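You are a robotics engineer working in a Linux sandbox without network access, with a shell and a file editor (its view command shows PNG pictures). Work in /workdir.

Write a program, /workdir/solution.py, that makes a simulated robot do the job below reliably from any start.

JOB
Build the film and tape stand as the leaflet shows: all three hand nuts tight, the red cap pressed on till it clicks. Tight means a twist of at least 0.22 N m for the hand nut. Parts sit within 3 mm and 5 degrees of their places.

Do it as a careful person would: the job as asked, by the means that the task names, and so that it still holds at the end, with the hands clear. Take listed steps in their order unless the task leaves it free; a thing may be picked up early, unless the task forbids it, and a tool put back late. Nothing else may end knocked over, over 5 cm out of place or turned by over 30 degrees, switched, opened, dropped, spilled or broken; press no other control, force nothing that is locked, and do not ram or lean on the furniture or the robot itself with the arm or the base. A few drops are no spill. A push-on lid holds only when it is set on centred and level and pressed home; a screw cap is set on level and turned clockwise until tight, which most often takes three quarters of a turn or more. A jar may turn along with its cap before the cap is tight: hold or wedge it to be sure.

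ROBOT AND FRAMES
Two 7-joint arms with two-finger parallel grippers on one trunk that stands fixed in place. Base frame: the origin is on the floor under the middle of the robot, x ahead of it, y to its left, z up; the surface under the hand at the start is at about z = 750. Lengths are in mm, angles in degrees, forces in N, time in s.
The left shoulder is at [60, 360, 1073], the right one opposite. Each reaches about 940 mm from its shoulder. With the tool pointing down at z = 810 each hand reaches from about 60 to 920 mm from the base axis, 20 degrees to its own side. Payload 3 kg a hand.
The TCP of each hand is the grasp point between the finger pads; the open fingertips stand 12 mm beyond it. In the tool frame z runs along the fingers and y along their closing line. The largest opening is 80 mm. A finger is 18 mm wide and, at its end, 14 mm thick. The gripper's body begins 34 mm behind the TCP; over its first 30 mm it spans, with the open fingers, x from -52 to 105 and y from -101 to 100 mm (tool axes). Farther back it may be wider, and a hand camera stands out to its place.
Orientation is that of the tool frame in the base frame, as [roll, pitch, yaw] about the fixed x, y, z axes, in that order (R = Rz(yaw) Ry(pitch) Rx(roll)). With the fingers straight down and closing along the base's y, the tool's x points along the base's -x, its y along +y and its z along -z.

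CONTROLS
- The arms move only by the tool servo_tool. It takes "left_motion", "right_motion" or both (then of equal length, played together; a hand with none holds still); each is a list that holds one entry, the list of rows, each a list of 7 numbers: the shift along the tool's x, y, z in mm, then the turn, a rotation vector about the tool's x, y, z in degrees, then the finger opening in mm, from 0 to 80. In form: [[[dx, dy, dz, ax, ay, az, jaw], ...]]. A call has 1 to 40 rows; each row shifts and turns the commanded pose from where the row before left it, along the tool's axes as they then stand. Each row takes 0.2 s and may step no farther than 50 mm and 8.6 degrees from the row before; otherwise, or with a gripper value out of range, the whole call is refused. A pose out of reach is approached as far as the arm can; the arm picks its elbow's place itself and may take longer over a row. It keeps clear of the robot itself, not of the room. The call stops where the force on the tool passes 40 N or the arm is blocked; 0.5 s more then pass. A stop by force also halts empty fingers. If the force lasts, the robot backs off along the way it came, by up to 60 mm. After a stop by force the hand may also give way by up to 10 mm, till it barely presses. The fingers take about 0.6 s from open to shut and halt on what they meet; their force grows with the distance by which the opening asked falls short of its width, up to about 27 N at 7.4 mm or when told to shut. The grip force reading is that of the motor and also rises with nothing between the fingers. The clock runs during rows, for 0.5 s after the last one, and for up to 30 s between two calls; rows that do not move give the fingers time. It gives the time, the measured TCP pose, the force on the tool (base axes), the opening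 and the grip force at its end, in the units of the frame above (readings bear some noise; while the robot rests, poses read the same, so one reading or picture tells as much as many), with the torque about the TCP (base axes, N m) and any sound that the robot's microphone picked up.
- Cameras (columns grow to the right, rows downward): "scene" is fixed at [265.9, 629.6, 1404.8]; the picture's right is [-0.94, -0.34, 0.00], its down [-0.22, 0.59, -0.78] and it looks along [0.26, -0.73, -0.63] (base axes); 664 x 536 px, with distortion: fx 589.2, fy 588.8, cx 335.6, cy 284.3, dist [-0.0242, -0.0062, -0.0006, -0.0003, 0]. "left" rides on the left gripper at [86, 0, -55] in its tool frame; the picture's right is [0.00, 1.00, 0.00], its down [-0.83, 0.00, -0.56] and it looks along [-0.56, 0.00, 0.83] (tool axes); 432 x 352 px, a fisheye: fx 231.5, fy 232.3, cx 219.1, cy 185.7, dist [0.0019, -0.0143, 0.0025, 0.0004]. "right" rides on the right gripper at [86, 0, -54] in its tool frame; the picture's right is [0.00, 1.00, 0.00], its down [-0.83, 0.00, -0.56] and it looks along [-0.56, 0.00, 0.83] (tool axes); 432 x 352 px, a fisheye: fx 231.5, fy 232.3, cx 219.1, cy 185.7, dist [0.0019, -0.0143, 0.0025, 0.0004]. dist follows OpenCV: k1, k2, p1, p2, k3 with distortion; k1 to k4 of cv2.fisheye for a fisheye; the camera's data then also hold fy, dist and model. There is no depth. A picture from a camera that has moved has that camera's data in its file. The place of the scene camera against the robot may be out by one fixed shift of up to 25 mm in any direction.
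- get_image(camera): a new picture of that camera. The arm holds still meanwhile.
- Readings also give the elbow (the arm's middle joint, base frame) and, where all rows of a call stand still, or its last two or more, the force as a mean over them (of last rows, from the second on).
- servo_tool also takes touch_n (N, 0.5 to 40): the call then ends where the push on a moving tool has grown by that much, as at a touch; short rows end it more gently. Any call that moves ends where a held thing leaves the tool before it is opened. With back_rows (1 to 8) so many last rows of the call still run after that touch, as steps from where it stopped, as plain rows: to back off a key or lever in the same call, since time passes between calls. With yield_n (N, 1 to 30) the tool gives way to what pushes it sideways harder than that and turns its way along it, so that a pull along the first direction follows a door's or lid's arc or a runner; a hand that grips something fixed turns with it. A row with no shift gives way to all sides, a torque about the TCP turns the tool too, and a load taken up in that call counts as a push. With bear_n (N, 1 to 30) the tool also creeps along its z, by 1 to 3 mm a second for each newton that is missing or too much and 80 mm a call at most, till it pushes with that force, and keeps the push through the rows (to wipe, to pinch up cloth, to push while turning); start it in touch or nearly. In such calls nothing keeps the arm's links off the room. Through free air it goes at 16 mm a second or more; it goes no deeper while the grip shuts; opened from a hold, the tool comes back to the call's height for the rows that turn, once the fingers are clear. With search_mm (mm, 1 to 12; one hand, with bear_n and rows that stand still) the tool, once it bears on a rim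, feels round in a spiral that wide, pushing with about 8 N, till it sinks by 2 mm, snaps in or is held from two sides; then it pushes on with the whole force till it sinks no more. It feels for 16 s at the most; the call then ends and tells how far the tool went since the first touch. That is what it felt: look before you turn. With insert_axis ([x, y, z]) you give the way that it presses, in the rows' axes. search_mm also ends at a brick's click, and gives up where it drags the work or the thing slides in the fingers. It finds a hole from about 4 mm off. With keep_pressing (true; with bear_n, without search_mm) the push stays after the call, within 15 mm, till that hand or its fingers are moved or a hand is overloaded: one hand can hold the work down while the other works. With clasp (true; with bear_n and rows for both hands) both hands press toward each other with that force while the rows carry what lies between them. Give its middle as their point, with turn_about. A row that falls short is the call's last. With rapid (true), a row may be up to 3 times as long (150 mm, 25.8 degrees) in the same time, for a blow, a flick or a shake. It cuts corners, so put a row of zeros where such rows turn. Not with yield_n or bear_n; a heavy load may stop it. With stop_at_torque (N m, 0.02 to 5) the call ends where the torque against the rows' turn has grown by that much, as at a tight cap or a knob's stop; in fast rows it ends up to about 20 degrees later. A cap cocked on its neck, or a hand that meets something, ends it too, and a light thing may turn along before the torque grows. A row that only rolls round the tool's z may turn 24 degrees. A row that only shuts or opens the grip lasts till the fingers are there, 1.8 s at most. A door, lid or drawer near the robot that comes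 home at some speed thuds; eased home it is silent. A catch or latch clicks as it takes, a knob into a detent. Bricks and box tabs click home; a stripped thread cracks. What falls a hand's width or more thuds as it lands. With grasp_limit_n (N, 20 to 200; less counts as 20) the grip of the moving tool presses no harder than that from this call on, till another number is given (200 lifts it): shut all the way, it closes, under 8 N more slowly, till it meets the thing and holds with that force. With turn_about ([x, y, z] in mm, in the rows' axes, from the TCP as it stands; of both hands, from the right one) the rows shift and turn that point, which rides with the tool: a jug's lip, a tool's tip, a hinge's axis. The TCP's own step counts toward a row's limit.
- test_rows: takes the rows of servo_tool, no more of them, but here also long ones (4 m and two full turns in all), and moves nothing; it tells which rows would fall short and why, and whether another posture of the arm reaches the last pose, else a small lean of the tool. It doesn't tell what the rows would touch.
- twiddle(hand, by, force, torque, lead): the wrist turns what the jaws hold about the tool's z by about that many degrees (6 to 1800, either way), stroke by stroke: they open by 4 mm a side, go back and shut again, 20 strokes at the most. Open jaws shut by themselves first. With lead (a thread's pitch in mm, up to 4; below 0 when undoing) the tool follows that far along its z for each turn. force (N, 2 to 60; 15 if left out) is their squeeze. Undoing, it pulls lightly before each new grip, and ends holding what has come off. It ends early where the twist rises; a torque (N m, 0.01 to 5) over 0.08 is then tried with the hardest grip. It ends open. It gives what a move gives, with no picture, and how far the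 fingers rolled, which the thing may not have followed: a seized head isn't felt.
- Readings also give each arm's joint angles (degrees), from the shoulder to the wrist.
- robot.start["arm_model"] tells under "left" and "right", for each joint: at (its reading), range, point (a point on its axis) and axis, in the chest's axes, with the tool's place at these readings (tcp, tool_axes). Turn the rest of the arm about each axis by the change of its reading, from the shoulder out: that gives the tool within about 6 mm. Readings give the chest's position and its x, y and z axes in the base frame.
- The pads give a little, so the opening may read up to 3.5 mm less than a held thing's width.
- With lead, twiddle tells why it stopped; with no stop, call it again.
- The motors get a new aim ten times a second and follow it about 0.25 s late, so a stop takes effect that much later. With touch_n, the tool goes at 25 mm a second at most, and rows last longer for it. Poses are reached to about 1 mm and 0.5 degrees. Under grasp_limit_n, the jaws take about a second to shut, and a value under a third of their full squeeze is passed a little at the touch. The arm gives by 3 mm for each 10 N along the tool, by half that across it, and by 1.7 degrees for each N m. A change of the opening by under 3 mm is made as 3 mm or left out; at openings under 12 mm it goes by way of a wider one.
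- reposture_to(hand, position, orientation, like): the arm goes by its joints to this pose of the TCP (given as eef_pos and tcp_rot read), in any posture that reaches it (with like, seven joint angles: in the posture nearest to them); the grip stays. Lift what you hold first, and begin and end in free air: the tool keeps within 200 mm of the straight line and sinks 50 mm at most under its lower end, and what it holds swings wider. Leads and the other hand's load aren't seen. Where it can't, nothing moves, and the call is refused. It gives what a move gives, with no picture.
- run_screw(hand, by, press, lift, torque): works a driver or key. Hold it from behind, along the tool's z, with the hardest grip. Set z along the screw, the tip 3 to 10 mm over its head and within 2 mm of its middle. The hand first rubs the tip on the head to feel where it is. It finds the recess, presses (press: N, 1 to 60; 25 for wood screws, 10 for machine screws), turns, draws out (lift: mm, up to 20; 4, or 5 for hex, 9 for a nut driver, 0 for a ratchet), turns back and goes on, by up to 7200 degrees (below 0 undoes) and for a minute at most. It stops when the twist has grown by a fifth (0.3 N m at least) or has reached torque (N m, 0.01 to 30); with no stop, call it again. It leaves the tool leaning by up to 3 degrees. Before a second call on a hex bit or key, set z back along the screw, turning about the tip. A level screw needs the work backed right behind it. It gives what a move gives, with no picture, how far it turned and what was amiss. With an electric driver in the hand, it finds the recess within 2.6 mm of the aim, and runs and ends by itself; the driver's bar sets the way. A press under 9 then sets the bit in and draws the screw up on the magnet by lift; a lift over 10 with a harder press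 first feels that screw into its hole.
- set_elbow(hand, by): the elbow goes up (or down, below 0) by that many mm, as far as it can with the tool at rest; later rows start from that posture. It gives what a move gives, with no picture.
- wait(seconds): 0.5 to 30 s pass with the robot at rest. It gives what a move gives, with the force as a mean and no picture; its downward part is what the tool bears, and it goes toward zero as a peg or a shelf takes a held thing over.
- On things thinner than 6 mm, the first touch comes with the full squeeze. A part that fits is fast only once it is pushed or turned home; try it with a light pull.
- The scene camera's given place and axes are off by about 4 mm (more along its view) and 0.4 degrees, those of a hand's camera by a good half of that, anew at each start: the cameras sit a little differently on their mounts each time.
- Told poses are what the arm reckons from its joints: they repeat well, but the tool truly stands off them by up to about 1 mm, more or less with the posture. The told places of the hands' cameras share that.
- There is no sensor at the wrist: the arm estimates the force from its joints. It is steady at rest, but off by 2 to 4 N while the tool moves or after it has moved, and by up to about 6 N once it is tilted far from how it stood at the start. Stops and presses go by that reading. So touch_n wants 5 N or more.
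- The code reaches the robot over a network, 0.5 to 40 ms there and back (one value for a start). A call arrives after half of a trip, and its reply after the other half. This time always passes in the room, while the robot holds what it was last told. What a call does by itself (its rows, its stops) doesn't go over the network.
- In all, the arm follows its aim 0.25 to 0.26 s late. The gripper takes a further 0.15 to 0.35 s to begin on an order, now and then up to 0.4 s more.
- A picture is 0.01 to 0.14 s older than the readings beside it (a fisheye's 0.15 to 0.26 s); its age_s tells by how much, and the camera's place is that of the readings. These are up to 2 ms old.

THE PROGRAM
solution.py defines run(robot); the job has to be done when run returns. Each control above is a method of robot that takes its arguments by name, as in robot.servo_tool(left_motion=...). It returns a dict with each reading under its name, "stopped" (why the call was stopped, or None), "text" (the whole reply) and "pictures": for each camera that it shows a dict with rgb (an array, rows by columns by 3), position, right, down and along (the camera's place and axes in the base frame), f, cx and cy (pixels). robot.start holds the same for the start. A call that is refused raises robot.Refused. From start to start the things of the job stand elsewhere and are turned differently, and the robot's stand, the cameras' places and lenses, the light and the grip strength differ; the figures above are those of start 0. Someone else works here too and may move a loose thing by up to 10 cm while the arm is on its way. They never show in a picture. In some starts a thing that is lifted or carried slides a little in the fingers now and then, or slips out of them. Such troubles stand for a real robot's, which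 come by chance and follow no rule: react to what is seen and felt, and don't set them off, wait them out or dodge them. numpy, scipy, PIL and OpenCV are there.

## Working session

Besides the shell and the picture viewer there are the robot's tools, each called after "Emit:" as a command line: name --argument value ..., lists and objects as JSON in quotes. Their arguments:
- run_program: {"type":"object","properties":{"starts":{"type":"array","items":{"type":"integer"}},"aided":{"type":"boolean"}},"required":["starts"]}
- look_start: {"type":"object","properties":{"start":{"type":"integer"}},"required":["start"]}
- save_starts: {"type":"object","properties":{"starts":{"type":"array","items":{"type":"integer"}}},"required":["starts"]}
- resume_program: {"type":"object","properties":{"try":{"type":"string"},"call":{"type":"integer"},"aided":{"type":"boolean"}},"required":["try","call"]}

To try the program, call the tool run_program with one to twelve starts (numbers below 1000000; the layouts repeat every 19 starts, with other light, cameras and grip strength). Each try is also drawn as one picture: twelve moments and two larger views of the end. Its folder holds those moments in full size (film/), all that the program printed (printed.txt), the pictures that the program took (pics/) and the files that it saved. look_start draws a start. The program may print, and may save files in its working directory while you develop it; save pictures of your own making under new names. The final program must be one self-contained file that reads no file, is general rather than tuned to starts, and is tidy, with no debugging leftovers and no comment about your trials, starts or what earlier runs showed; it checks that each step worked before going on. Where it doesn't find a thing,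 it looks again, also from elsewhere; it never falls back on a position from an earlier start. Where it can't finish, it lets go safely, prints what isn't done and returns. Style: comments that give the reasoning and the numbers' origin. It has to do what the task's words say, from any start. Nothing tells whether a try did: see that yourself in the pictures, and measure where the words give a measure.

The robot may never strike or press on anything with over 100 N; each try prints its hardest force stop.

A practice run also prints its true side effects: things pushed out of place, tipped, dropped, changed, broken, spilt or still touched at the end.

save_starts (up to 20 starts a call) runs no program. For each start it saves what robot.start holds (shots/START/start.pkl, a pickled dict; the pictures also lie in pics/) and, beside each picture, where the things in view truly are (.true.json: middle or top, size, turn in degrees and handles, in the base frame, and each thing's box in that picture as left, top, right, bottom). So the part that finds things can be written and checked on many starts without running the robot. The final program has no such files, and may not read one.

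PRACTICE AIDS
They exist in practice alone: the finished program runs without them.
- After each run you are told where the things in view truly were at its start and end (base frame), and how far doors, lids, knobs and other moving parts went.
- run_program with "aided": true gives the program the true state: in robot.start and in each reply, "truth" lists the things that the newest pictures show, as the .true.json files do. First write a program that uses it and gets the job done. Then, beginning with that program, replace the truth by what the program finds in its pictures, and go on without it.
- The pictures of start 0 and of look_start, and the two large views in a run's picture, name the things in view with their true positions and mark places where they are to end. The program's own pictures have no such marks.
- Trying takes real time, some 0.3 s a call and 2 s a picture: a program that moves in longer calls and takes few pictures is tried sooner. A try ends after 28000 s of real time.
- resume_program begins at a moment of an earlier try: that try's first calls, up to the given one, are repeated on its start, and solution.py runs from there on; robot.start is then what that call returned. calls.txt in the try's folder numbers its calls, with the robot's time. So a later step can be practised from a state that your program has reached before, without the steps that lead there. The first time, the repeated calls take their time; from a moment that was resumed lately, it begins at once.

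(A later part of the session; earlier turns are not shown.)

Emit:
run_program --starts '[29,25,28]'

```text
start 29: the program ran to its end; ended at 524 s after 254 calls; force stops 0; side effects: stand cone is still touched; picture: runs/019_start29/film.png
truly, at the start (base frame, mm): tape hub middle [477.0, 210.0, 782.0], turned -89.0 degrees; clear tape roll middle [706.0, 355.0, 780.0], turned -149.0 degrees; cover disc middle [513.0, -285.0, 765.0], turned -90.0 degrees; tape hub middle [529.0, 355.0, 782.0], turned -19.0 degrees; red tape roll middle [646.0, 205.0, 780.0], turned -89.0 degrees; cover disc middle [514.0, -447.0, 765.0], turned 108.0 degrees; brake pad middle [763.0, -410.0, 758.0], turned -83.0 degrees; film seat middle [633.0, -345.0, 766.0], turned -90.0 degrees; black film roll middle [658.0, -432.0, 806.0], turned -90.0 degrees; film cone middle [623.0, -258.0, 772.0], turned -90.0 degrees; brass spacer middle [669.0, 117.0, 763.0], turned -147.0 degrees; film guide middle [713.0, -340.0, 806.0], turned -90.0 degrees; pin cap middle [647.0, -124.0, 764.0], turned -104.0 degrees; hand nut middle [717.0, 28.0, 764.0], turned 180.0 degrees; hand nut middle [643.0, 45.0, 764.0], turned 26.0 degrees; hand nut middle [708.0, -45.0, 764.0], turned -40.0 degrees
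truly, at the end (base frame, mm): tape hub middle [524.0, 75.0, 792.0], turned -84.0 degrees; clear tape roll middle [523.0, 74.0, 793.0], turned -149.0 degrees; cover disc middle [522.0, -37.0, 828.0], turned -180.0 degrees; tape hub middle [523.0, -37.0, 792.0], turned 9.0 degrees; red tape roll middle [523.0, -37.0, 793.0], turned -61.0 degrees; cover disc middle [524.0, 75.0, 828.0], turned 96.0 degrees; brake pad middle [516.0, -205.0, 770.0], turned 12.0 degrees; film seat middle [537.0, -168.0, 783.0], turned -89.0 degrees; black film roll middle [539.0, -165.0, 827.0], turned -91.0 degrees; film cone middle [538.0, -169.0, 957.0], turned -87.0 degrees; brass spacer middle [669.0, 117.0, 763.0], turned -147.0 degrees; film guide middle [483.0, -118.0, 816.0], turned -34.0 degrees; pin cap middle [647.0, -124.0, 764.0], turned -104.0 degrees; hand nut middle [717.0, 28.0, 764.0], turned 180.0 degrees; hand nut middle [643.0, 45.0, 764.0], turned 26.0 degrees; hand nut middle [708.0, -45.0, 764.0], turned -40.0 degrees
0.7 -1.  95.4] ax=[0.1 0.3] r=1.14
  load v65 foot=[-0.4 -0.1 95.7] ax=[-0.1  0.3] r=1.20
  base v65 [521.6 -41.  765.7  -0.1]
    r t=403 c216 touch [ 481.3 -118.5  861.1] y-11 F[-0.5 -2.   1.4] w20.1 g40.0 ose now lies on the row's line, as far along as the tool got 
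    r t=404 c217 jaw [ 480.9 -118.2  861.1] y-11 F[ 0.3 -1.2  1.9] w33.0 g0.0  
  base v66 [521.5 -40.9 765.7  -0.1]
RISE -0.5865110644938341
STEP 10 film cone film t=407 c220 cpu=32 resume@219
  grip v67 right film cone m=[ 621.4 -258.2  772. ] ax=[0. 0.] r=1.16 tcp=[ 621.4 -258.2  787.5] yaw=-9 lean=[ 0. -0.] spare=227
    r t=414 c224 touch [ 621.6 -257.8  787.2] y-9 F[ 0.2 -1.   0.1] w41.8 g0.0  
    r t=416 c225 jaw [ 621.6 -257.8  787.1] y-9 F[ 0.2 -1.   0.1] w20.7 g39.8  
  load v68 foot=[-0.   0.7 31.3] ax=[-0.  -0.3] r=0.97
  load v69 foot=[-0.1  1.  31.6] ax=[-0.1 -0.2] r=0.98
  base v69 [521.6 -40.5 765.6  -0.1]
    r t=424 c231 touch [ 536.  -169.1  936.7] y-8 F[ 0.6 -1.8 -0.3] w20.7 g40.0 ose now lies on the row's line, as far along as the tool got 
    r t=443 c232 search [ 535.2 -168.3  908.1] y-8 F[  5.  -14.5  10.3] w20.7 g39.8  
    r t=444 c233 touch [ 535.5 -168.1  908.5] y-9 F[-0.9 -2.4  5.2] w20.7 g39.6 ose now lies on the row's line, as far along as the tool got 
    r t=449 c234 search [ 535.  -168.7  909. ] y-9 F[ 0.9 -1.4  1.6] w20.7 g40.0 d from two sides; the commanded pose is now the measured one 
  load v70 foot=[-0.1  0.8 31.5] ax=[-0.1 -0.2] r=0.99
  base v70 [521.3 -40.4 765.6  -0.2]
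    r t=458 c239 touch [ 535.7 -169.4  909.2] y-8 F[-0.9 -0.6 -0.5] w20.7 g39.8 ose now lies on the row's line, as far along as the tool got 
    r t=475 c240 search [ 535.  -168.5  908.4] y-9 F[ 1.6 -4.3  5. ] w20.7 g40.2  
  load v71 foot=[-0.2  0.7 31.1] ax=[-0.1 -0.2] r=0.96
  base v71 [521.3 -40.6 765.6  -0.2]
    r t=484 c245 touch [ 536.  -169.4  909.2] y-8 F[ 0.8  0.  -0.5] w20.7 g40.1 ose now lies on the row's line, as far along as the tool got 
    r t=501 c246 search [ 535.5 -168.7  908.1] y-8 F[ 0.2 -1.   8.5] w20.7 g39.9  
  load v72 foot=[-0.3  0.7 31. ] ax=[-0.2 -0.2] r=0.94
  base v72 [521.7 -40.7 765.6  -0.2]
    r t=510 c251 touch [ 535.8 -169.3  909.1] y-8 F[-1.6 -1.9  2.2] w20.7 g39.9 ose now lies on the row's line, as far along as the tool got 
    r t=521 c252 search [ 536.  -169.4  909.1] y-8 F[-1.7 -1.   2.7] w20.7 g39.9 d from two sides; the commanded pose is now the measured one 
the film cone does not go on its post
END t 523.9 calls 254 pics 73 cpu 35

start 25: the program ran to its end; ended at 1064 s after 327 calls; force stops 0; side effects: none; picture: runs/019_start25/film.png
truly, at the start (base frame, mm): tape hub middle [476.0, 307.0, 782.0], turned -26.0 degrees; clear tape roll middle [652.0, 454.0, 780.0], turned -76.0 degrees; cover disc middle [502.0, -181.0, 765.0], turned -177.0 degrees; tape hub middle [502.0, 464.0, 782.0], turned -60.0 degrees; red tape roll middle [656.0, 302.0, 780.0], turned 15.0 degrees; cover disc middle [513.0, -309.0, 765.0], turned -90.0 degrees; brake pad middle [811.0, -283.0, 754.0], turned -175.0 degrees; film seat middle [614.0, -249.0, 766.0], turned -175.0 degrees; black film roll middle [626.0, -354.0, 806.0], turned -114.0 degrees; film cone middle [623.0, -158.0, 772.0], turned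 -90.0 degrees; brass spacer middle [629.0, 1.0, 763.0], turned 56.0 degrees; film guide middle [713.0, -240.0, 806.0], turned -90.0 degrees; pin cap middle [621.0, 168.0, 764.0], turned -19.0 degrees; hand nut middle [690.0, 136.0, 764.0], turned 33.0 degrees; hand nut middle [672.0, 66.0, 764.0], turned 172.0 degrees; hand nut middle [717.0, -22.0, 764.0], turned 159.0 degrees
truly, at the end (base frame, mm): clear tape roll middle [523.0, 175.0, 793.0], turned -75.0 degrees; cover disc middle [523.0, 63.0, 828.0], turned 97.0 degrees; red tape roll middle [523.0, 63.0, 793.0], turned -75.0 degrees; cover disc middle [523.0, 175.0, 828.0], turned -111.0 degrees; brake pad middle [537.0, -68.0, 770.0], turned 165.0 degrees; film seat middle [537.0, -69.0, 784.0], turned -176.0 degrees; black film roll middle [537.0, -68.0, 829.0], turned -115.0 degrees; film cone middle [537.0, -68.0, 881.0], turned -87.0 degrees; brass spacer middle [537.0, -68.0, 905.0], turned 64.0 degrees; film guide middle [483.0, -18.0, 816.0], turned -34.0 degrees; pin cap middle [483.0, -18.0, 875.0], turned -20.0 degrees; hand nut middle [523.0, 175.0, 846.0], turned 17.0 degrees; hand nut middle [523.0, 63.0, 846.0], turned 162.0 degrees; hand nut middle [537.0, -68.0, 920.0], turned 139.0 degrees; teal t-shirt middle [321.0, -536.0, 787.0], its own corners (two of the hem, then the upper outer ends) [[320.0, -616.0, 752.0], [310.0, -542.0, 751.0], [414.0, -487.0, 751.0], [238.0, -590.0, 751.0]], the middle of its top edge [334.0, -452.0, 755.0], 19% lying open; washcloth middle [530.0, -498.0, 772.0], its own corners [[519.0, -546.0, 753.0], [591.0, -458.0, 753.0], [496.0, -477.0, 789.0], [437.0, -568.0, 753.0]], 28% lying open
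 
    twiddle t=674 c283 [523.7  62.1 860.8] 234.0 4 [0.15, -0.02, 0.05] the twist at the wrist rose to the torque asked for 
    l t=675 c284 jaw [523.7  62.1 860.8] y-85 F[ 0.  -1.   1.7] w50.0 g0.1  
  base v78 [523.9  59.5 766.    0.2]
RISE -0.12897050760966522
STEP 14 hand nut clear t=678 c287 cpu=41 resume@286
  grip v79 left hand nut m=[690.5 136.  763.7] ax=[-0.  0.] r=1.27 tcp=[690.5 136.  772.7] yaw=20 lean=[ 0. -0.] spare=127
    l t=688 c291 touch [690.6 136.  773. ] y20 F[ 0.8 -1.5  3. ] w54.0 g0.2  
    l t=690 c292 jaw [690.6 135.9 773.1] y20 F[ 0.8 -1.4  2.8] w32.1 g31.0  
  load v80 foot=[ 0.1  0.5 17.7] ax=[ 0.2 -0.1] r=0.88
  load v81 foot=[ 0.1  0.6 17.5] ax=[ 0.2 -0.1] r=1.10
  base v81 [524.2  59.3 766.    0.3]
    l t=697 c298 touch [523.7 174.7 862.5] y18 F[ 0.2 -2.8  1.4] w32.1 g29.9 ose now lies on the row's line, as far along as the tool got 
    twiddle t=767 c299 [523.4 174.2 861.8] 1170.0 7 [0.16, -0.23, 0.03] None 
    twiddle t=832 c300 [523.2 174.1 860.7] 900.0 6 [0.14, 0.12, -0.09] None 
    twiddle t=858 c301 [523.1 174.2 860.9] 125.0 3 [0.14, -0.03, 0.0] the twist at the wrist rose to the torque asked for 
    l t=860 c302 jaw [523.1 174.2 860.9] y-142 F[ 0.4 -1.3  1.7] w48.1 g0.0  
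  base v82 [523.8  59.4 766.    0.5]
RISE -0.31952339330257473
STEP 15 hand nut film t=862 c305 cpu=44 resume@304
  grip v83 right hand nut m=[717.9 -22.7 764.1] ax=[-0.  0.] r=1.28 tcp=[717.9 -22.7 773.1] yaw=-3 lean=[ 0. -0.] spare=58
    r t=878 c311 touch [717.7 -22.9 774.2] y-3 F[0.2 0.8 1.3] w53.8 g0.1  
    r t=880 c312 jaw [717.7 -23.3 774.5] y-3 F[-0.1  0.7  0.9] w30.9 g31.2  
  load v84 foot=[-0.1  0.2 18.1] ax=[-0.1 -0.2] r=0.66
  load v85 foot=[-0.1  0.  18.2] ax=[-0.  -0.2] r=1.07
  base v85 [524.   59.5 765.8   0.1]
    r t=887 c318 touch [538.5 -67.8 943.4] y1 F[-0.9 -0.7  0.2] w30.9 g30.6 ose now lies on the row's line, as far along as the tool got 
    r t=891 c319 search [537.9 -68.5 937.6] y1 F[1.3 0.8 0.5] w30.9 g31.5 d from two sides; the commanded pose is now the measured one 
    twiddle t=955 c320 [537.3 -67.9 934.3] 970.0 6 [0.04, 0.07, -0.04] None 
    twiddle t=1019 c321 [537.4 -68.8 931.4] 900.0 6 [-0.11, -0.03, 0.03] None 
    twiddle t=1058 c322 [537.6 -68.5 930.7] 300.0 4 [0.0, 0.06, 0.0] the twist at the wrist rose to the torque asked for 
    r t=1059 c323 jaw [537.6 -68.5 930.7] y27 F[0.5 0.  0.6] w48.1 g0.1  
  base v86 [524.2  59.1 765.8   0.2]
RISE -0.7935677422624394
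END t 1064.4 calls 327 pics 87 cpu 46

start 28: the program ran to its end; ended at 935 s after 393 calls; force stops 0; side effects: none; picture: runs/019_start28/film.png
truly, at the start (base frame, mm): tape hub middle [523.0, 150.0, 782.0], turned -90.0 degrees; clear tape roll middle [723.0, 293.0, 780.0], turned 40.0 degrees; cover disc middle [513.0, -335.0, 765.0], turned -90.0 degrees; tape hub middle [489.0, 328.0, 782.0], turned 45.0 degrees; red tape roll middle [668.0, 146.0, 780.0], turned -90.0 degrees; cover disc middle [513.0, -459.0, 765.0], turned -90.0 degrees; brake pad middle [710.0, -315.0, 760.0], turned -90.0 degrees; film seat middle [813.0, -439.0, 760.0], turned -156.0 degrees; black film roll middle [652.0, -500.0, 806.0], turned 13.0 degrees; film cone middle [703.0, -93.0, 772.0], turned 159.0 degrees; brass spacer middle [703.0, -196.0, 763.0], turned -94.0 degrees; film guide middle [713.0, -390.0, 806.0], turned -90.0 degrees; pin cap middle [643.0, -85.0, 764.0], turned -103.0 degrees; hand nut middle [637.0, 34.0, 764.0], turned 61.0 degrees; hand nut middle [694.0, 7.0, 764.0], turned 71.0 degrees; hand nut middle [623.0, -230.0, 764.0], turned 19.0 degrees
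truly, at the end (base frame, mm): clear tape roll middle [525.0, 34.0, 793.0], turned 43.0 degrees; cover disc middle [525.0, -79.0, 828.0], turned 175.0 degrees; red tape roll middle [526.0, -80.0, 793.0], turned -115.0 degrees; cover disc middle [526.0, 34.0, 828.0], turned -71.0 degrees; brake pad middle [538.0, -210.0, 770.0], turned -96.0 degrees; film seat middle [538.0, -209.0, 784.0], turned -156.0 degrees; black film roll middle [538.0, -209.0, 829.0], turned 9.0 degrees; film cone middle [538.0, -209.0, 881.0], turned 162.0 degrees; brass spacer middle [538.0, -210.0, 905.0], turned -95.0 degrees; film guide middle [484.0, -159.0, 816.0], turned -123.0 degrees; pin cap middle [484.0, -159.0, 876.0], turned -75.0 degrees; hand nut middle [407.0, -52.0, 758.0], turned -36.0 degrees; hand nut middle [525.0, -79.0, 846.0], turned 73.0 degrees; hand nut middle [718.0, -416.0, 764.0], turned -9.0 degrees; teal t-shirt middle [321.0, -686.0, 787.0], its own corners (two of the hem, then the upper outer ends) [[320.0, -766.0, 752.0], [309.0, -692.0, 751.0], [414.0, -637.0, 751.0], [238.0, -740.0, 751.0]], the middle of its top edge [334.0, -602.0, 755.0], 19% lying open; washcloth middle [530.0, -648.0, 772.0], its own corners [[519.0, -696.0, 753.0], [591.0, -608.0, 753.0], [496.0, -627.0, 789.0], [437.0, -718.0, 753.0]], 28% lying open
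it was
STEP 15 hand nut film t=801 c336 cpu=45 resume@335
SURVEY ['hand nut m=[ 622.4 -228.   765.6] ax=[ 0.2 -0.1] r=1.26']
  grip v99 right hand nut m=[ 625.6 -228.4  766.4] ax=[-0. -0.] r=1.26 tcp=[ 625.6 -228.4  777.2] yaw=174 lean=[ 1.4 13.9] spare=168
    r t=838 c354 touch [ 625.5 -228.6  775.7] y174 F[ 0.7  0.9 -0.9] w53.7 g0.1  
    r t=839 c355 jaw [ 625.6 -228.4  775.9] y174 F[ 0.7  1.1 -0.5] w30.9 g42.1  
  load v100 foot=[ 4.5 -0.3 18.1] ax=[-13.9  -0.1] r=0.76
  load v101 foot=[ 5.3 -0.5 21.2] ax=[-13.9  -0.1] r=1.05
    r t=848 c361 touch [321.4 -88.  772.3] y194 F[ 1.7  1.8 -0.6] w30.6 g41.2 ose now lies on the row's line, as far along as the tool got 
    r t=850 c362 jaw [321.4 -88.  772.3] y194 F[ 1.7  1.8 -0.4] w54.6 g0.0  
  grip v102 right hand nut m=[320.5 -87.2 758.7] ax=[ 0. -0.] r=0.00 tcp=[320.5 -87.2 767.7] yaw=197 lean=[ 0. -0.] spare=411
    r t=856 c367 touch [320.8 -86.5 768.1] y196 F[1.4 1.5 0.7] w54.6 g0.2  
    r t=857 c368 jaw [320.7 -86.5 768.1] y196 F[1.4 1.5 0.7] w30.9 g41.7  
  load v103 foot=[-0.4 -0.5 17.4] ax=[ 0.  -0.1] r=0.87
  load v104 foot=[-0.4 -0.6 17.4] ax=[-0.  -0.1] r=0.72
  base v104 [523.7 -87.9 766.   -0.2]
    r t=865 c374 touch [ 539.  -216.7  943.8] y188 F[ 0.2  2.  -0.4] w30.9 g42.0 ose now lies on the row's line, as far along as the tool got 
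    r t=873 c375 search [ 538.6 -221.8  938.9] y188 F[ 0.8  1.6 -0.2] w30.9 g42.2 d from two sides; the commanded pose is now the measured one 
  load v105 foot=[-0.5 -0.9 17.2] ax=[-0.  -0.2] r=0.74
  base v105 [523.9 -87.9 766.   -0.3]
    r t=878 c380 touch [ 539.2 -216.4  943.9] y188 F[ 0.8  1.2 -1.2] w30.9 g42.1 ose now lies on the row's line, as far along as the tool got 
    r t=887 c381 search [ 537.5 -222.   938.8] y188 F[0.6 1.1 0.4] w30.9 g41.9 d from two sides; the commanded pose is now the measured one 
  load v106 foot=[-0.5 -1.1 17.2] ax=[-0.1 -0.2] r=0.70
  base v106 [524.  -87.9 766.   -0.3]
    r t=891 c386 touch [ 539.2 -216.8  943.8] y188 F[ 0.8  1.5 -0.6] w30.9 g41.9 ose now lies on the row's line, as far along as the tool got 
    r t=900 c387 search [ 539.9 -221.7  938.4] y188 F[0.4 2.2 0.8] w30.9 g41.6 d from two sides; the commanded pose is now the measured one 
    twiddle t=927 c388 [ 533.9 -223.3  937.9] 310.0 2 [-0.09, 0.07, 0.11] the grip shut on nothing thud
not tight
    r t=929 c389 jaw [ 533.9 -223.3  937.9] y76 F[0.9 2.3 0. ] w44.1 g0.0  
  base v107 [524.3 -87.9 765.9  -0.3]
RISE None
END t 935.2 calls 393 pics 108 cpu 51
```

```bash
cd /workdir
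cat > dev/lg <<'E'
#!/bin/bash
sed -e 's/ose now lies on the row.*/ T/' -e 's/d from two sides.*/ TWO/' -e 's/ng left the tool.*/ LEFT/' /workdir/runs/$1/printed.txt | cut -c1-${W:-150} | awk -v a="^STEP ${2:-0} " -v b="^STEP ${3:-99} " 'BEGIN{p=(a=="^STEP 0 ")} $0~a{p=1} $0~b{p=0} p'
E
chmod +x dev/lg; dev/lg 019_start29 0 7; echo; dev/lg 019_start28 12 15; grep -h -E "^(STEP|RISE|the |no )" runs/019_start2[58]/printed.txt | cut -c1-60 | paste -sd'|' | sed 's/ c[0-9]* cpu=[0-9]* resume@[0-9]*//g'
```

```text
BEGIN [(array([523.6, -40. , 766. ,   0.1]), array([ 2.3,  0.5,  2.7,  0.2, -0.2,  0.1])), (array([521.9, -40.8, 765.8,  -0.2]), array([ 0.9,  0.3, -4
STEP 0 brake pad film t=60 c40 cpu=8 resume@39
the brake pad is no longer where it was
STEP 0 brake pad film t=70 c42 cpu=9 resume@41
SURVEY ['red tape roll m=[646.8 205.1 779.4] ax=[-0.2 -0.2] r=1.19', 'tape hub m=[477.9 209.8 781.2] ax=[-0.5  0. ] r=1.06', 'cover disc m=[ 511.4 -28
  grip v27 right brake pad m=[ 761.2 -410.3  757.3] ax=[8.8 0.3] r=0.92 tcp=[ 762.6 -410.2  766.2] yaw=157 lean=[-0.3  8.9] spare=61
    r t=112 c62 touch [ 763.3 -410.7  766.9] y157 F[-1.  -0.8  1.4] w69.0 g0.1  
    r t=114 c63 jaw [ 763.  -410.5  767.1] y157 F[-1.  -0.7  3.2] w35.7 g38.3  
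  load v28 foot=[-0.6  0.2 13.5] ax=[0.3 0. ] r=0.70
  load v29 foot=[-0.7  0.3 13.6] ax=[ 0.4 -0. ] r=0.71
  base v29 [520.9 -41.  765.8  -0.2]
    r t=122 c69 touch [ 536.9 -168.9  938.3] y161 F[ 0.9 -1.6  1.5] w35.7 g37.4  T
    r t=126 c70 search [ 535.1 -168.6  939. ] y162 F[ 0.4 -1.6 -0.1] w35.4 g37.3  TWO
    r t=128 c71 jaw [ 535.7 -169.1  938.9] y162 F[-0.7 -1.3  0.8] w54.4 g0.1  
  base v30 [521.6 -41.1 765.7  -0.1]
RISE None
STEP 1 tape hub fragile t=130 c74 cpu=16 resume@73
  grip v31 left tape hub m=[529.4 355.1 781.8] ax=[-0.  0.] r=1.09 tcp=[529.4 355.1 809.3] yaw=-4 lean=[ 0. -0.] spare=330
    l t=144 c79 touch [528.2 355.6 808.7] y-4 F[-0.6  0.9  1.6] w43.9 g0.1  
    l t=145 c80 jaw [528.8 355.7 809.2] y-4 F[-0.5  1.7  0.4] w20.4 g40.1  
  load v32 foot=[-0.9 -0.2 53.1] ax=[0.2 0.3] r=1.00
  load v33 foot=[-0.9 -0.7 52.8] ax=[0.2 0.4] r=1.05
  base v33 [523.5 -40.  766.    0.2]
    l t=156 c87 touch [523.  -37.2 884.3] y30 F[-1.8  1.9 -0.9] w20.4 g40.0  T
    l t=164 c88 search [521.9 -37.1 819. ] y31 F[0.5 1.5 0.4] w20.1 g39.8  TWO
    l t=166 c89 jaw [521.9 -37.1 818.9] y31 F[0.2 1.6 0.1] w34.0 g0.0  
  base v34 [523.9 -39.8 766.1   0.2]
RISE -1.226106386045899
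STEP 2 tape hub clear t=169 c92 cpu=18 resume@91
  grip v35 left tape hub m=[477.7 209.7 782.1] ax=[-0.  0.] r=1.06 tcp=[477.7 209.7 809.6] yaw=30 lean=[ 0. -0.] spare=356
    l t=176 c96 touch [477.8 209.6 809.9] y30 F[-1.   1.8 -0.3] w43.9 g0.0  
    l t=178 c97 jaw [477.8 209.6 809.9] y30 F[-1.1  1.7 -0.1] w20.4 g40.1  
  load v36 foot=[ 0.4 -0.4 54.3] ax=[-0.2  0. ] r=1.00
  load v37 foot=[ 0.5 -0.4 54. ] ax=[-0.2  0.1] r=1.05
  base v37 [523.9 -40.1 766.1   0.2]
    l t=186 c103 touch [524.2  75.4 886.3] y29 F[0.  2.5 0.4] w20.1 g40.1  T
    l t=193 c104 search [524.1  75.  820.1] y29 F[-0.8  2.5  1.1] w20.1 g40.6  TWO
    l t=194 c105 jaw [524.1  75.  820.1] y29 F[-0.8  2.4  1. ] w34.0 g0.0  
  base v38 [524.2 -40.2 766.    0.2]
RISE -0.19384633032905185
STEP 3 film seat film t=197 c108 cpu=20 resume@107
  grip v39 right film seat m=[ 631.5 -345.7  766.6] ax=[-0.  0.] r=1.13 tcp=[ 631.5 -345.7  775.1] yaw=-39 lean=[ 0. -0.] spare=224
    r t=208 c113 touch [ 631.6 -346.6  773. ] y-39 F[-0.5 -0.4  0.8] w58.5 g0.1  
    r t=210 c114 jaw [ 631.5 -346.4  773.6] y-39 F[ 0.3 -0.4  0.7] w35.4 g39.7  
  load v40 foot=[ 0.6 -0.1 18.4] ax=[ 0.1 -0.2] r=0.99
  load v41 foot=[ 0.7 -0.3 18.3] ax=[ 0.2 -0.2] r=0.96
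  base v41 [522.5 -40.9 765.8  -0.3]
    r t=219 c120 touch [ 536.8 -169.1  924. ] y-40 F[-0.9 -0.8  1.8] w35.4 g39.3  T
    r t=224 c121 search [ 537.1 -169.4  891.4] y-40 F[ 1.3 -0.3  2.4] w35.4 g40.1  TWO
    r t=225 c122 jaw [ 537.1 -169.4  891.4] y-40 F[ 1.8 -0.6  1.5] w48.6 g0.0  thud
  base v42 [522.3 -40.9 765.8  -0.2]
RISE -1.752652673553257
STEP 4 red tape roll fragile t=228 c125 cpu=22 resume@124
  grip v43 left red tape roll m=[646.9 204.9 779.8] ax=[ 0. -0.] r=1.19 tcp=[644.4 248.9 806.3] yaw=3 lean=[ 0. -0.] spare=206
    l t=240 c130 touch [644.5 249.6 805.5] y3 F[0.4 2.9 0.8] w34.0 g0.1  
    l t=241 c131 jaw [644.4 249.6 805.5] y3 F[0.1 3.1 1.1] w12.2 g39.4  
  load v44 foot=[ -0.6 -43.7  49.5] ax=[-0.1 -0. ] r=0.97
  load v45 foot=[ -0.7 -43.9  49.7] ax=[-0.1 -0. ] r=1.03
  base v45 [523.6 -40.5 765.9   0.2]
    l t=253 c137 touch [501.    0.4 818.7] y31 F[-1.6  1.8  2.2] w12.2 g39.7  
    l t=255 c138 jaw [501.    0.1 817.5] y31 F[-1.3  2.   0.7] w19.4 g0.0  
  base v46 [524.2 -40.  765.9   0.1]
RISE -0.06561887162979474
STEP 5 clear tape roll clear t=258 c141 cpu=24 resume@140
  grip v47 left clear tape roll m=[706.7 354.7 780. ] ax=[ 0. -0.] r=1.03 tcp=[685.9 393.5 806.5] yaw=28 lean=[0. 0.] spare=174
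    l t=266 c145 touch [686.3 392.8 807. ] y28 F[-0.7  2.2  0. ] w34.3 g0.2  
    l t=268 c146 jaw [686.4 392.7 807.1] y28 F[-0.4  1.9  0. ] w12.2 g39.5  
  load v48 foot=[  0.1 -43.8  50.9] ax=[-0.  0.] r=0.81
  load v49 foot=[ -0.1 -44.   51.3] ax=[-0.1 -0. ] r=0.77
  base v49 [524.5 -40.2 765.9   0.2]
    l t=281 c152 touch [502.7 112.5 820.1] y29 F[-1.   2.4  0.6] w12.2 g39.9  T
    l t=282 c153 jaw [502.7 112.5 820.1] y29 F[-1.   2.3  0.8] w19.4 g0.2  
  base v50 [524.3 -39.9 765.9   0.2]
RISE 0.24361885871167033
STEP 6 black film roll film t=285 c156 cpu=26 resume@155
  grip v51 right black film roll m=[ 656.9 -431.8  805.5] ax=[0. 0.] r=1.17 tcp=[ 656.9 -431.8  856.7] yaw=-5 lean=[ 0. -0.] spare=203
    r t=296 c161 touch [ 657.1 -430.8  857. ] y-5 F[ 0.7 -1.9  0.5] w77.5 g0.1  
    r t=298 c162 jaw [ 657.1 -430.9  857.1] y-5 F[ 0.5 -1.7  0.8] w55.4 g40.4  
  load v52 foot=[  0.3  -0.1 101.1] ax=[-0.1  0.4] r=1.04
  load v53 foot=[  0.4  -0.2 101. ] ax=[-0.1  0.4] r=0.96
  base v53 [522.1 -41.  765.7  -0.2]
    r t=315 c169 touch [ 536.4 -168.4  893. ] y-8 F[-0.8 -0.8 -0.3] w55.4 g40.5  
    r t=316 c170 jaw [ 536.5 -168.4  893. ] y-8 F[-0.1 -1.1  0.8] w67.3 g0.2  
  base v54 [522.2 -40.8 765.7  -0.1]
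RISE 0.04291050441645439

STEP 12 brass spacer film t=496 c274 cpu=33 resume@273
  grip v79 right brass spacer m=[ 702.5 -194.1  764.2] ax=[-0. -0.] r=1.23 tcp=[ 702.5 -194.1  770.7] yaw=16 lean=[ 0. -0.] spare=133
    r t=507 c278 touch [ 703.3 -194.6  771.3] y16 F[ 1.2  1.7 -0.4] w41.4 g0.1  
    r t=508 c279 jaw [ 703.3 -194.6  771.1] y16 F[ 1.3  1.7 -0.4] w17.7 g42.7  
  load v80 foot=[ 0.6  1.2 14. ] ax=[-0.2 -0.2] r=1.17
  load v81 foot=[ 0.4  2.  16.3] ax=[-0.3 -0.2] r=0.99
  base v81 [522.8 -88.  766.    0.1]
    r t=515 c285 touch [ 539.6 -217.7  942.9] y18 F[1.3 2.5 0.1] w17.7 g42.7  T
    r t=522 c286 search [ 537.1 -217.7  915.1] y19 F[0.5 1.9 1.2] w17.7 g42.1  TWO
    r t=524 c287 jaw [ 537.1 -217.7  915.1] y19 F[0.6 1.9 0.4] w31.8 g0.0  
  base v82 [522.8 -87.8 766.    0.2]
RISE -1.5139258925962622
STEP 13 hand nut fragile t=527 c290 cpu=35 resume@289
  grip v83 left hand nut m=[693.5   5.9 765.7] ax=[ 0. -0.] r=1.28 tcp=[693.5   5.9 774.7] yaw=21 lean=[ 0. -0.] spare=72
    l t=542 c296 touch [693.2   6.2 775.1] y21 F[ 0.6 -1.   0.8] w54.0 g0.0  
    l t=544 c297 jaw [693.2   6.2 775.1] y21 F[ 0.8 -0.9  0.8] w32.7 g42.0  
  load v84 foot=[-0.2 -0.4 18.7] ax=[0.  0.1] r=0.83
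  load v85 foot=[-0.1 -0.3 18.2] ax=[0. 0.] r=1.12
  base v85 [523.2 -91.1 765.9   0.1]
    l t=551 c303 touch [522.2 -88.4 864.3] y37 F[-0.1  0.2  1.5] w32.7 g42.2  T
    twiddle t=621 c304 [522.8 -86.9 860.2] 1200.0 7 [-0.24, -0.06, 0.09] None 
    twiddle t=689 c305 [522.8 -87.5 856.6] 900.0 6 [0.17, -0.13, 0.15] None 
    twiddle t=716 c306 [522.7 -87.5 856.2] 87.0 3 [0.2, -0.05, 0.17] the twist at the wrist rose to the torque asked for 
    l t=717 c307 jaw [522.7 -87.6 856.1] y-115 F[ 0.9 -1.1  0.5] w48.0 g0.0  
  base v86 [523.2 -91.1 765.9  -0.1]
RISE -0.2914678066764509
STEP 14 hand nut clear t=720 c310 cpu=40 resume@309
  grip v87 left hand nut m=[638.9  33.8 765.7] ax=[0. 0.] r=1.30 tcp=[638.9  33.8 774.7] yaw=-139 lean=[ 0. -0.] spare=132
    l t=728 c314 touch [639.3  33.4 775.1] y-139 F[ 1.   0.3 -0.5] w54.0 g0.1  
    l t=730 c315 jaw [639.3  33.4 775.2] y-139 F[ 0.9  0.2 -0.6] w30.9 g41.8  
  load v88 foot=[-0.   0.3 18.8] ax=[-0.   0.3] r=0.85
  load v89 foot=[-0.1  0.4 18.4] ax=[-0.   0.3] r=1.16
  base v89 [523.8 -90.7 765.9   0. ]
    l t=736 c321 touch [523.7  25.2 868.8] y-135 F[0.6 0.2 0.2] w30.3 g41.9  T
    l t=750 c322 search [523.7  25.3 868.5] y-136 F[ 1.6 -1.1  0. ] w30.6 g42.0  TWO
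  load v90 foot=[-0.1  0.3 23.9] ax=[-0.1  0.3] r=1.02
  base v90 [525.  -90.7 765.9  -0.4]
    l t=754 c327 touch [526.4  24.5 875. ] y-135 F[ 1.5 -0.2  0.2] w30.6 g41.6  T
    l t=760 c328 search [523.9  20.2 869.6] y-135 F[ 1.6 -0.4  0.9] w30.6 g41.9  TWO
    twiddle t=784 c329 [523.   22.2 867.8] 130.0 2 [0.21, 0.17, -0.1] the grip shut on nothing 
not tight
    l t=785 c330 jaw [523.   22.1 867.8] y-85 F[ 1.8 -0.7  0. ] w43.8 g0.1  
  base v91 [525.2 -90.8 765.9  -0.5]
RISE None
STEP 0 brake pad film t=61|RISE -2.2738072920146806|STEP 1 tape hub fragile t=96|RISE -0.11465534086494245|STEP 2 tape hub clear t=129|RISE -0.3107206764299235|STEP 3 film seat film t=157|RISE -1.8201815062408286|STEP 4 red tape roll fragile t=185|RISE -0.43450360817485034|STEP 5 clear tape roll clear t=217|RISE -1.083550496405337|STEP 6 black film roll film t=243|RISE -2.09140393823418|STEP 7 cover disc clear t=280|RISE 0.43294748084565526|STEP 8 cover disc fragile t=314|RISE 0.2837191877499663|STEP 9 film guide pin t=341|RISE -0.9045717206497557|STEP 10 film cone film t=370|RISE -1.4546453550201477|STEP 11 pin cap pin t=398|RISE -1.1521996356557338|STEP 12 brass spacer film t=459|RISE 0.242450975153929|STEP 13 hand nut fragile t=489|RISE -0.12897050760966522|STEP 14 hand nut clear t=678|RISE -0.31952339330257473|STEP 15 hand nut film t=862|RISE -0.7935677422624394|STEP 0 brake pad film t=59|RISE -2.153945715071245|STEP 1 tape hub fragile t=116|RISE -0.7009896684421619|STEP 2 tape hub clear t=147|RISE -1.2214128737912233|STEP 3 film seat film t=172|RISE -0.43660452659673865|STEP 4 red tape roll fragile t=205|RISE 0.40753075616282786|STEP 5 clear tape roll clear t=234|RISE 0.2843027783690104|STEP 6 black film roll film t=261|RISE -1.2426401087058139|STEP 7 cover disc clear t=295|RISE 0.5342622666647685|STEP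 8 cover disc fragile t=331|RISE 1.2020144440992908|STEP 9 film guide pin t=360|the film guide is not in the fingers|STEP 9 film guide pin t=374|RISE 0.5153270534218564|STEP 10 film cone film t=429|RISE -0.8726851914882445|STEP 11 pin cap pin t=457|no click|RISE 1.8366868392098468|STEP 12 brass spacer film t=496|RISE -1.5139258925962622|STEP 13 hand nut fragile t=527|RISE -0.2914678066764509|STEP 14 hand nut clear t=720|RISE None|STEP 15 hand nut film t=788|the hand nut is no longer where it was|STEP 15 hand nut film t=801|RISE None
```

```bash
cd /workdir && dev/lg 019_start28 9 12; W=260 dev/lg 019_start28 0 1;  dev/lg 019_start28 15 | head -5; dev/lg 019_start25 11 12
```

```text
STEP 9 film guide pin t=360 c198 cpu=24 resume@197
  grip v58 right film guide m=[ 713.9 -388.   805.7] ax=[0. 0.] r=1.13 tcp=[ 713.9 -388.   851.7] yaw=-64 lean=[-0.  0.] spare=149
    r t=368 c202 touch [ 714.6 -387.9  851.6] y-64 F[0.4 1.8 0.8] w43.5 g0.1  
    r t=369 c203 jaw [ 714.5 -387.9  851.9] y-64 F[ 0.5  1.2 -0.3] w19.8 g41.7  
  load v59 foot=[ 0.1  0.3 95.2] ax=[0.  0.3] r=1.07
    r t=373 c206 move [ 610.9 -288.6 1035.7] y-66 F[ 1.4  1.8 -1. ] w0.0 g31.8  LEFT
    r t=374 c207 jaw [ 611.  -288.4 1036.2] y-66 F[ 1.2  1.6 -0.4] w0.0 g32.4  
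the film guide is not in the fingers
STEP 9 film guide pin t=374 c208 cpu=26 resume@207
SURVEY ['film cone m=[702.1 -92.  775. ] ax=[-0.3  1.3] r=1.17', 'hand nut m=[ 622.6 -228.3  766. ] ax=[0.1 0.8] r=1.25', 'hand nut m=[637.   34.6 765
  grip v67 right film guide m=[ 657.9 -327.3  805.5] ax=[-0.  0.] r=1.15 tcp=[ 657.9 -327.3  851.5] yaw=5 lean=[-0. -0.] spare=205
    r t=404 c226 touch [ 657.2 -326.9  851.4] y5 F[1.4 1.7 0.9] w42.9 g0.1  
    r t=406 c227 jaw [ 657.6 -326.6  851.2] y5 F[1.6 1.7 0.7] w21.6 g42.1  
  load v68 foot=[-0.5  0.1 94.8] ax=[0.2 0.4] r=1.06
  load v69 foot=[ 1.2 -0.9 95.8] ax=[-1.   1.3] r=1.15
  base v69 [523.1 -87.8 766.    0.1]
    r t=418 c233 touch [ 481.8 -166.9  924.1] y-37 F[ 1.   0.4 -0.6] w21.6 g42.4  T
    r t=425 c234 search [ 483.8 -168.   860.9] y-37 F[ 0.7  2.  -0.7] w21.6 g41.6  TWO
    r t=426 c235 jaw [ 483.8 -168.   860.9] y-37 F[ 0.4  1.6 -0.4] w33.6 g0.0  
  base v70 [523.4 -87.4 765.9   0.1]
RISE 0.5153270534218564
STEP 10 film cone film t=429 c238 cpu=29 resume@237
  grip v71 right film cone m=[702.8 -90.5 773.6] ax=[-0. -0.] r=1.17 tcp=[702.8 -90.5 789.1] yaw=-18 lean=[ 0. -0.] spare=102
    r t=436 c242 touch [703.1 -90.4 789.2] y-18 F[0.6 2.9 0.9] w42.6 g0.1  
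    r t=438 c243 jaw [703.1 -90.4 789.3] y-18 F[0.6 3.1 1. ] w21.0 g42.2  
  load v72 foot=[-1.5  1.5 33.1] ax=[1.4 0.2] r=0.97
  load v73 foot=[-1.6  1.8 32.6] ax=[1.4 0.2] r=0.94
  base v73 [523.  -87.4 765.9   0.2]
    r t=447 c249 touch [ 537.3 -217.   939.8] y-13 F[1.6 1.9 1.4] w21.0 g42.4  T
    r t=452 c250 search [ 536.2 -217.8  897.7] y-13 F[1.  1.7 1.5] w21.0 g42.4  TWO
    r t=454 c251 jaw [ 536.2 -217.8  897.7] y-13 F[1.2 1.8 0.3] w32.1 g0.1  
  base v74 [522.9 -87.2 765.9   0.2]
RISE -0.8726851914882445
STEP 11 pin cap pin t=457 c254 cpu=30 resume@253
  grip v75 right pin cap m=[643.1 -84.  763.3] ax=[ 0. -0.] r=1.18 tcp=[643.1 -84.  770.3] yaw=144 lean=[ 0. -0.] spare=151
    r t=469 c258 touch [643.6 -83.4 769.3] y144 F[1.6 2.1 0.3] w39.0 g0.2  
    r t=470 c259 jaw [643.6 -83.4 769.3] y144 F[1.5 2.1 0.3] w16.5 g41.9  
  load v76 foot=[-2.9 -0.2 14.3] ax=[ 3.8 -0.1] r=0.73
  load v77 foot=[ 2.9 -1.1 12.6] ax=[-16.3  -0.2] r=0.91
  base v77 [523.1 -87.3 766.    0.2]
    r t=477 c265 touch [ 486.1 -166.9  889.5] y175 F[ 2.7  0.6 -0.4] w16.5 g42.2  T
    r t=483 c266 search [ 485.3 -168.1  884.4] y175 F[2.4 2.  0.5] w16.5 g42.3  TWO
    r t=485 c267 bear [ 485.1 -167.9  883.1] y175 F[ 0.9  0.2 10.7] w16.5 g42.1  
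    r t=486 c268 bear [ 483.7 -167.9  880.5] y175 F[ 0.7  0.3 18. ] w16.5 g41.8  
    r t=488 c269 bear [ 483.7 -167.8  880.3] y175 F[-2.4 -0.6 27. ] w16.5 g41.6  
    r t=490 c270 bear [ 483.7 -167.8  880.2] y175 F[-0.6 -1.5 31.3] w16.5 g42.4  
no click
    r t=493 c271 jaw [ 483.8 -167.7  881. ] y175 F[ 1.   1.7 -0.6] w29.4 g0.1  
  base v78 [522.4 -87.9 766.    0.1]
RISE 1.8366868392098468
BEGIN [(array([523.1, -91. , 766. ,   0. ]), array([ 1.7,  0.3,  0.4,  0.1, -0.2, -0. ])), (array([522.9, -87.8, 766. ,   0.1]), array([ 1.3,  2.4, -2.6,  0.4, -0.2, -0. ]))] [757.7 -88.7  -0.   26.2] 16 c 40
STEP 0 brake pad film t=59 c40 cpu=8 resume@39
  grip v20 right brake pad m=[ 710.  -313.5  760. ] ax=[-0. -0.] r=1.19 tcp=[ 710.  -313.5  769. ] yaw=59 lean=[ 0. -0.] spare=144
    r t=75 c46 touch [ 710.1 -312.9  769.2] y59 F[1.  1.5 0.9] w69.0 g0.0  
    r t=77 c47 jaw [ 710.  -312.9  769.4] y59 F[1.  1.2 0.2] w34.5 g40.4  
  load v21 foot=[ 0.2  1.  13.4] ax=[-0.3 -0.2] r=0.50
  load v22 foot=[ 0.   1.  13.6] ax=[-0.4 -0.2] r=0.55
  base v22 [523.  -88.4 766.1   0.1]
    r t=84 c53 touch [ 539.7 -215.8  938.8] y61 F[1.3 1.7 0.2] w34.5 g40.7  T
    r t=101 c54 search [ 537.9 -216.5  938.5] y62 F[5.9 4.  4.6] w34.5 g39.8  
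  load v23 foot=[-0.2  1.1 13.4] ax=[-0.6 -0.2] r=0.56
  base v23 [522.9 -88.4 766.1   0.1]
    r t=106 c59 touch [ 539.3 -217.1  938.8] y61 F[0.2 0.6 0.5] w34.5 g40.6  T
    r t=112 c60 search [ 537.5 -217.   938.6] y61 F[0.1 0.8 0. ] w34.5 g40.4  TWO
    r t=113 c61 jaw [ 537.5 -217.   938.6] y61 F[-0.7  1.  -0.2] w53.7 g0.0  
  base v24 [522.7 -87.9 766.1   0.1]
RISE -2.153945715071245
STEP 15 hand nut film t=788 c333 cpu=43 resume@332
the hand nut is no longer where it was
STEP 15 hand nut film t=801 c336 cpu=45 resume@335
SURVEY ['hand nut m=[ 622.4 -228.   765.6] ax=[ 0.2 -0.1] r=1.26']
  grip v99 right hand nut m=[ 625.6 -228.4  766.4] ax=[-0. -0.] r=1.26 tcp=[ 625.6 -228.4  777.2] yaw=174 lean=[ 1.4 13.9] spare=168
STEP 11 pin cap pin t=398 c217 cpu=26 resume@216
  grip v64 left pin cap m=[621.6 167.4 762.7] ax=[ 0. -0.] r=1.20 tcp=[621.6 167.4 772.1] yaw=-181 lean=[ 0.4 20. ] spare=132
    l t=418 c224 touch [620.7 168.  771.3] y-182 F[-0.6 -1.9  0.6] w39.5 g0.0  
    l t=420 c225 jaw [620.7 168.  771.3] y-182 F[-0.6 -1.9  0.7] w16.8 g30.8  
  load v65 foot=[ 6.4  0.5 14.7] ax=[-19.6   0.1] r=0.90
  load v66 foot=[ 6.4  0.7 14.3] ax=[-19.6   0.1] r=0.93
    l t=430 c231 touch [330.   59.2 765.6] y-200 F[-1.2 -1.4  0.3] w16.8 g30.5  T
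    l t=431 c232 jaw [329.9  59.2 765.6] y-200 F[-1.1 -1.5  0.3] w38.6 g0.1  
  grip v67 left pin cap m=[331.2  58.  757.4] ax=[-0. -0.] r=0.00 tcp=[331.2  58.  764.4] yaw=-200 lean=[ 0. -0.] spare=382
    l t=438 c237 touch [330.7  58.5 763.7] y-200 F[ 0.  -1.   1.3] w38.6 g0.0  
    l t=440 c238 jaw [330.7  58.5 763.7] y-200 F[ 0.  -1.1  1.4] w16.8 g30.6  
  load v68 foot=[-2.7  0.7 15.7] ax=[ 1.9 -0.1] r=0.86
  load v69 foot=[-2.8  0.9 15.4] ax=[ 2.  -0.1] r=0.95
  base v69 [523.4  59.2 766.1   0.3]
    l t=447 c244 touch [485.1 -18.2 890.8] y-183 F[ 0.6 -2.6  1.9] w16.8 g30.7  T
    l t=451 c245 search [483.7 -18.6 881.3] y-183 F[-0.2 -1.3  2.7] w16.8 g31.2  TWO
    l t=452 c246 bear [483.7 -18.7 880.9] y-183 F[-3.   1.8 12.6] w16.8 g30.9  
    l t=454 c247 bear [484.  -18.7 879.9] y-183 F[-4.4  2.8 16.7] w16.8 g30.7  snap
    l t=456 c248 jaw [484.  -18.6 879.8] y-183 F[ 0.  -1.1  1.5] w28.8 g0.1  
  base v70 [523.3  59.3 766.1   0.3]
RISE -1.1521996356557338
```

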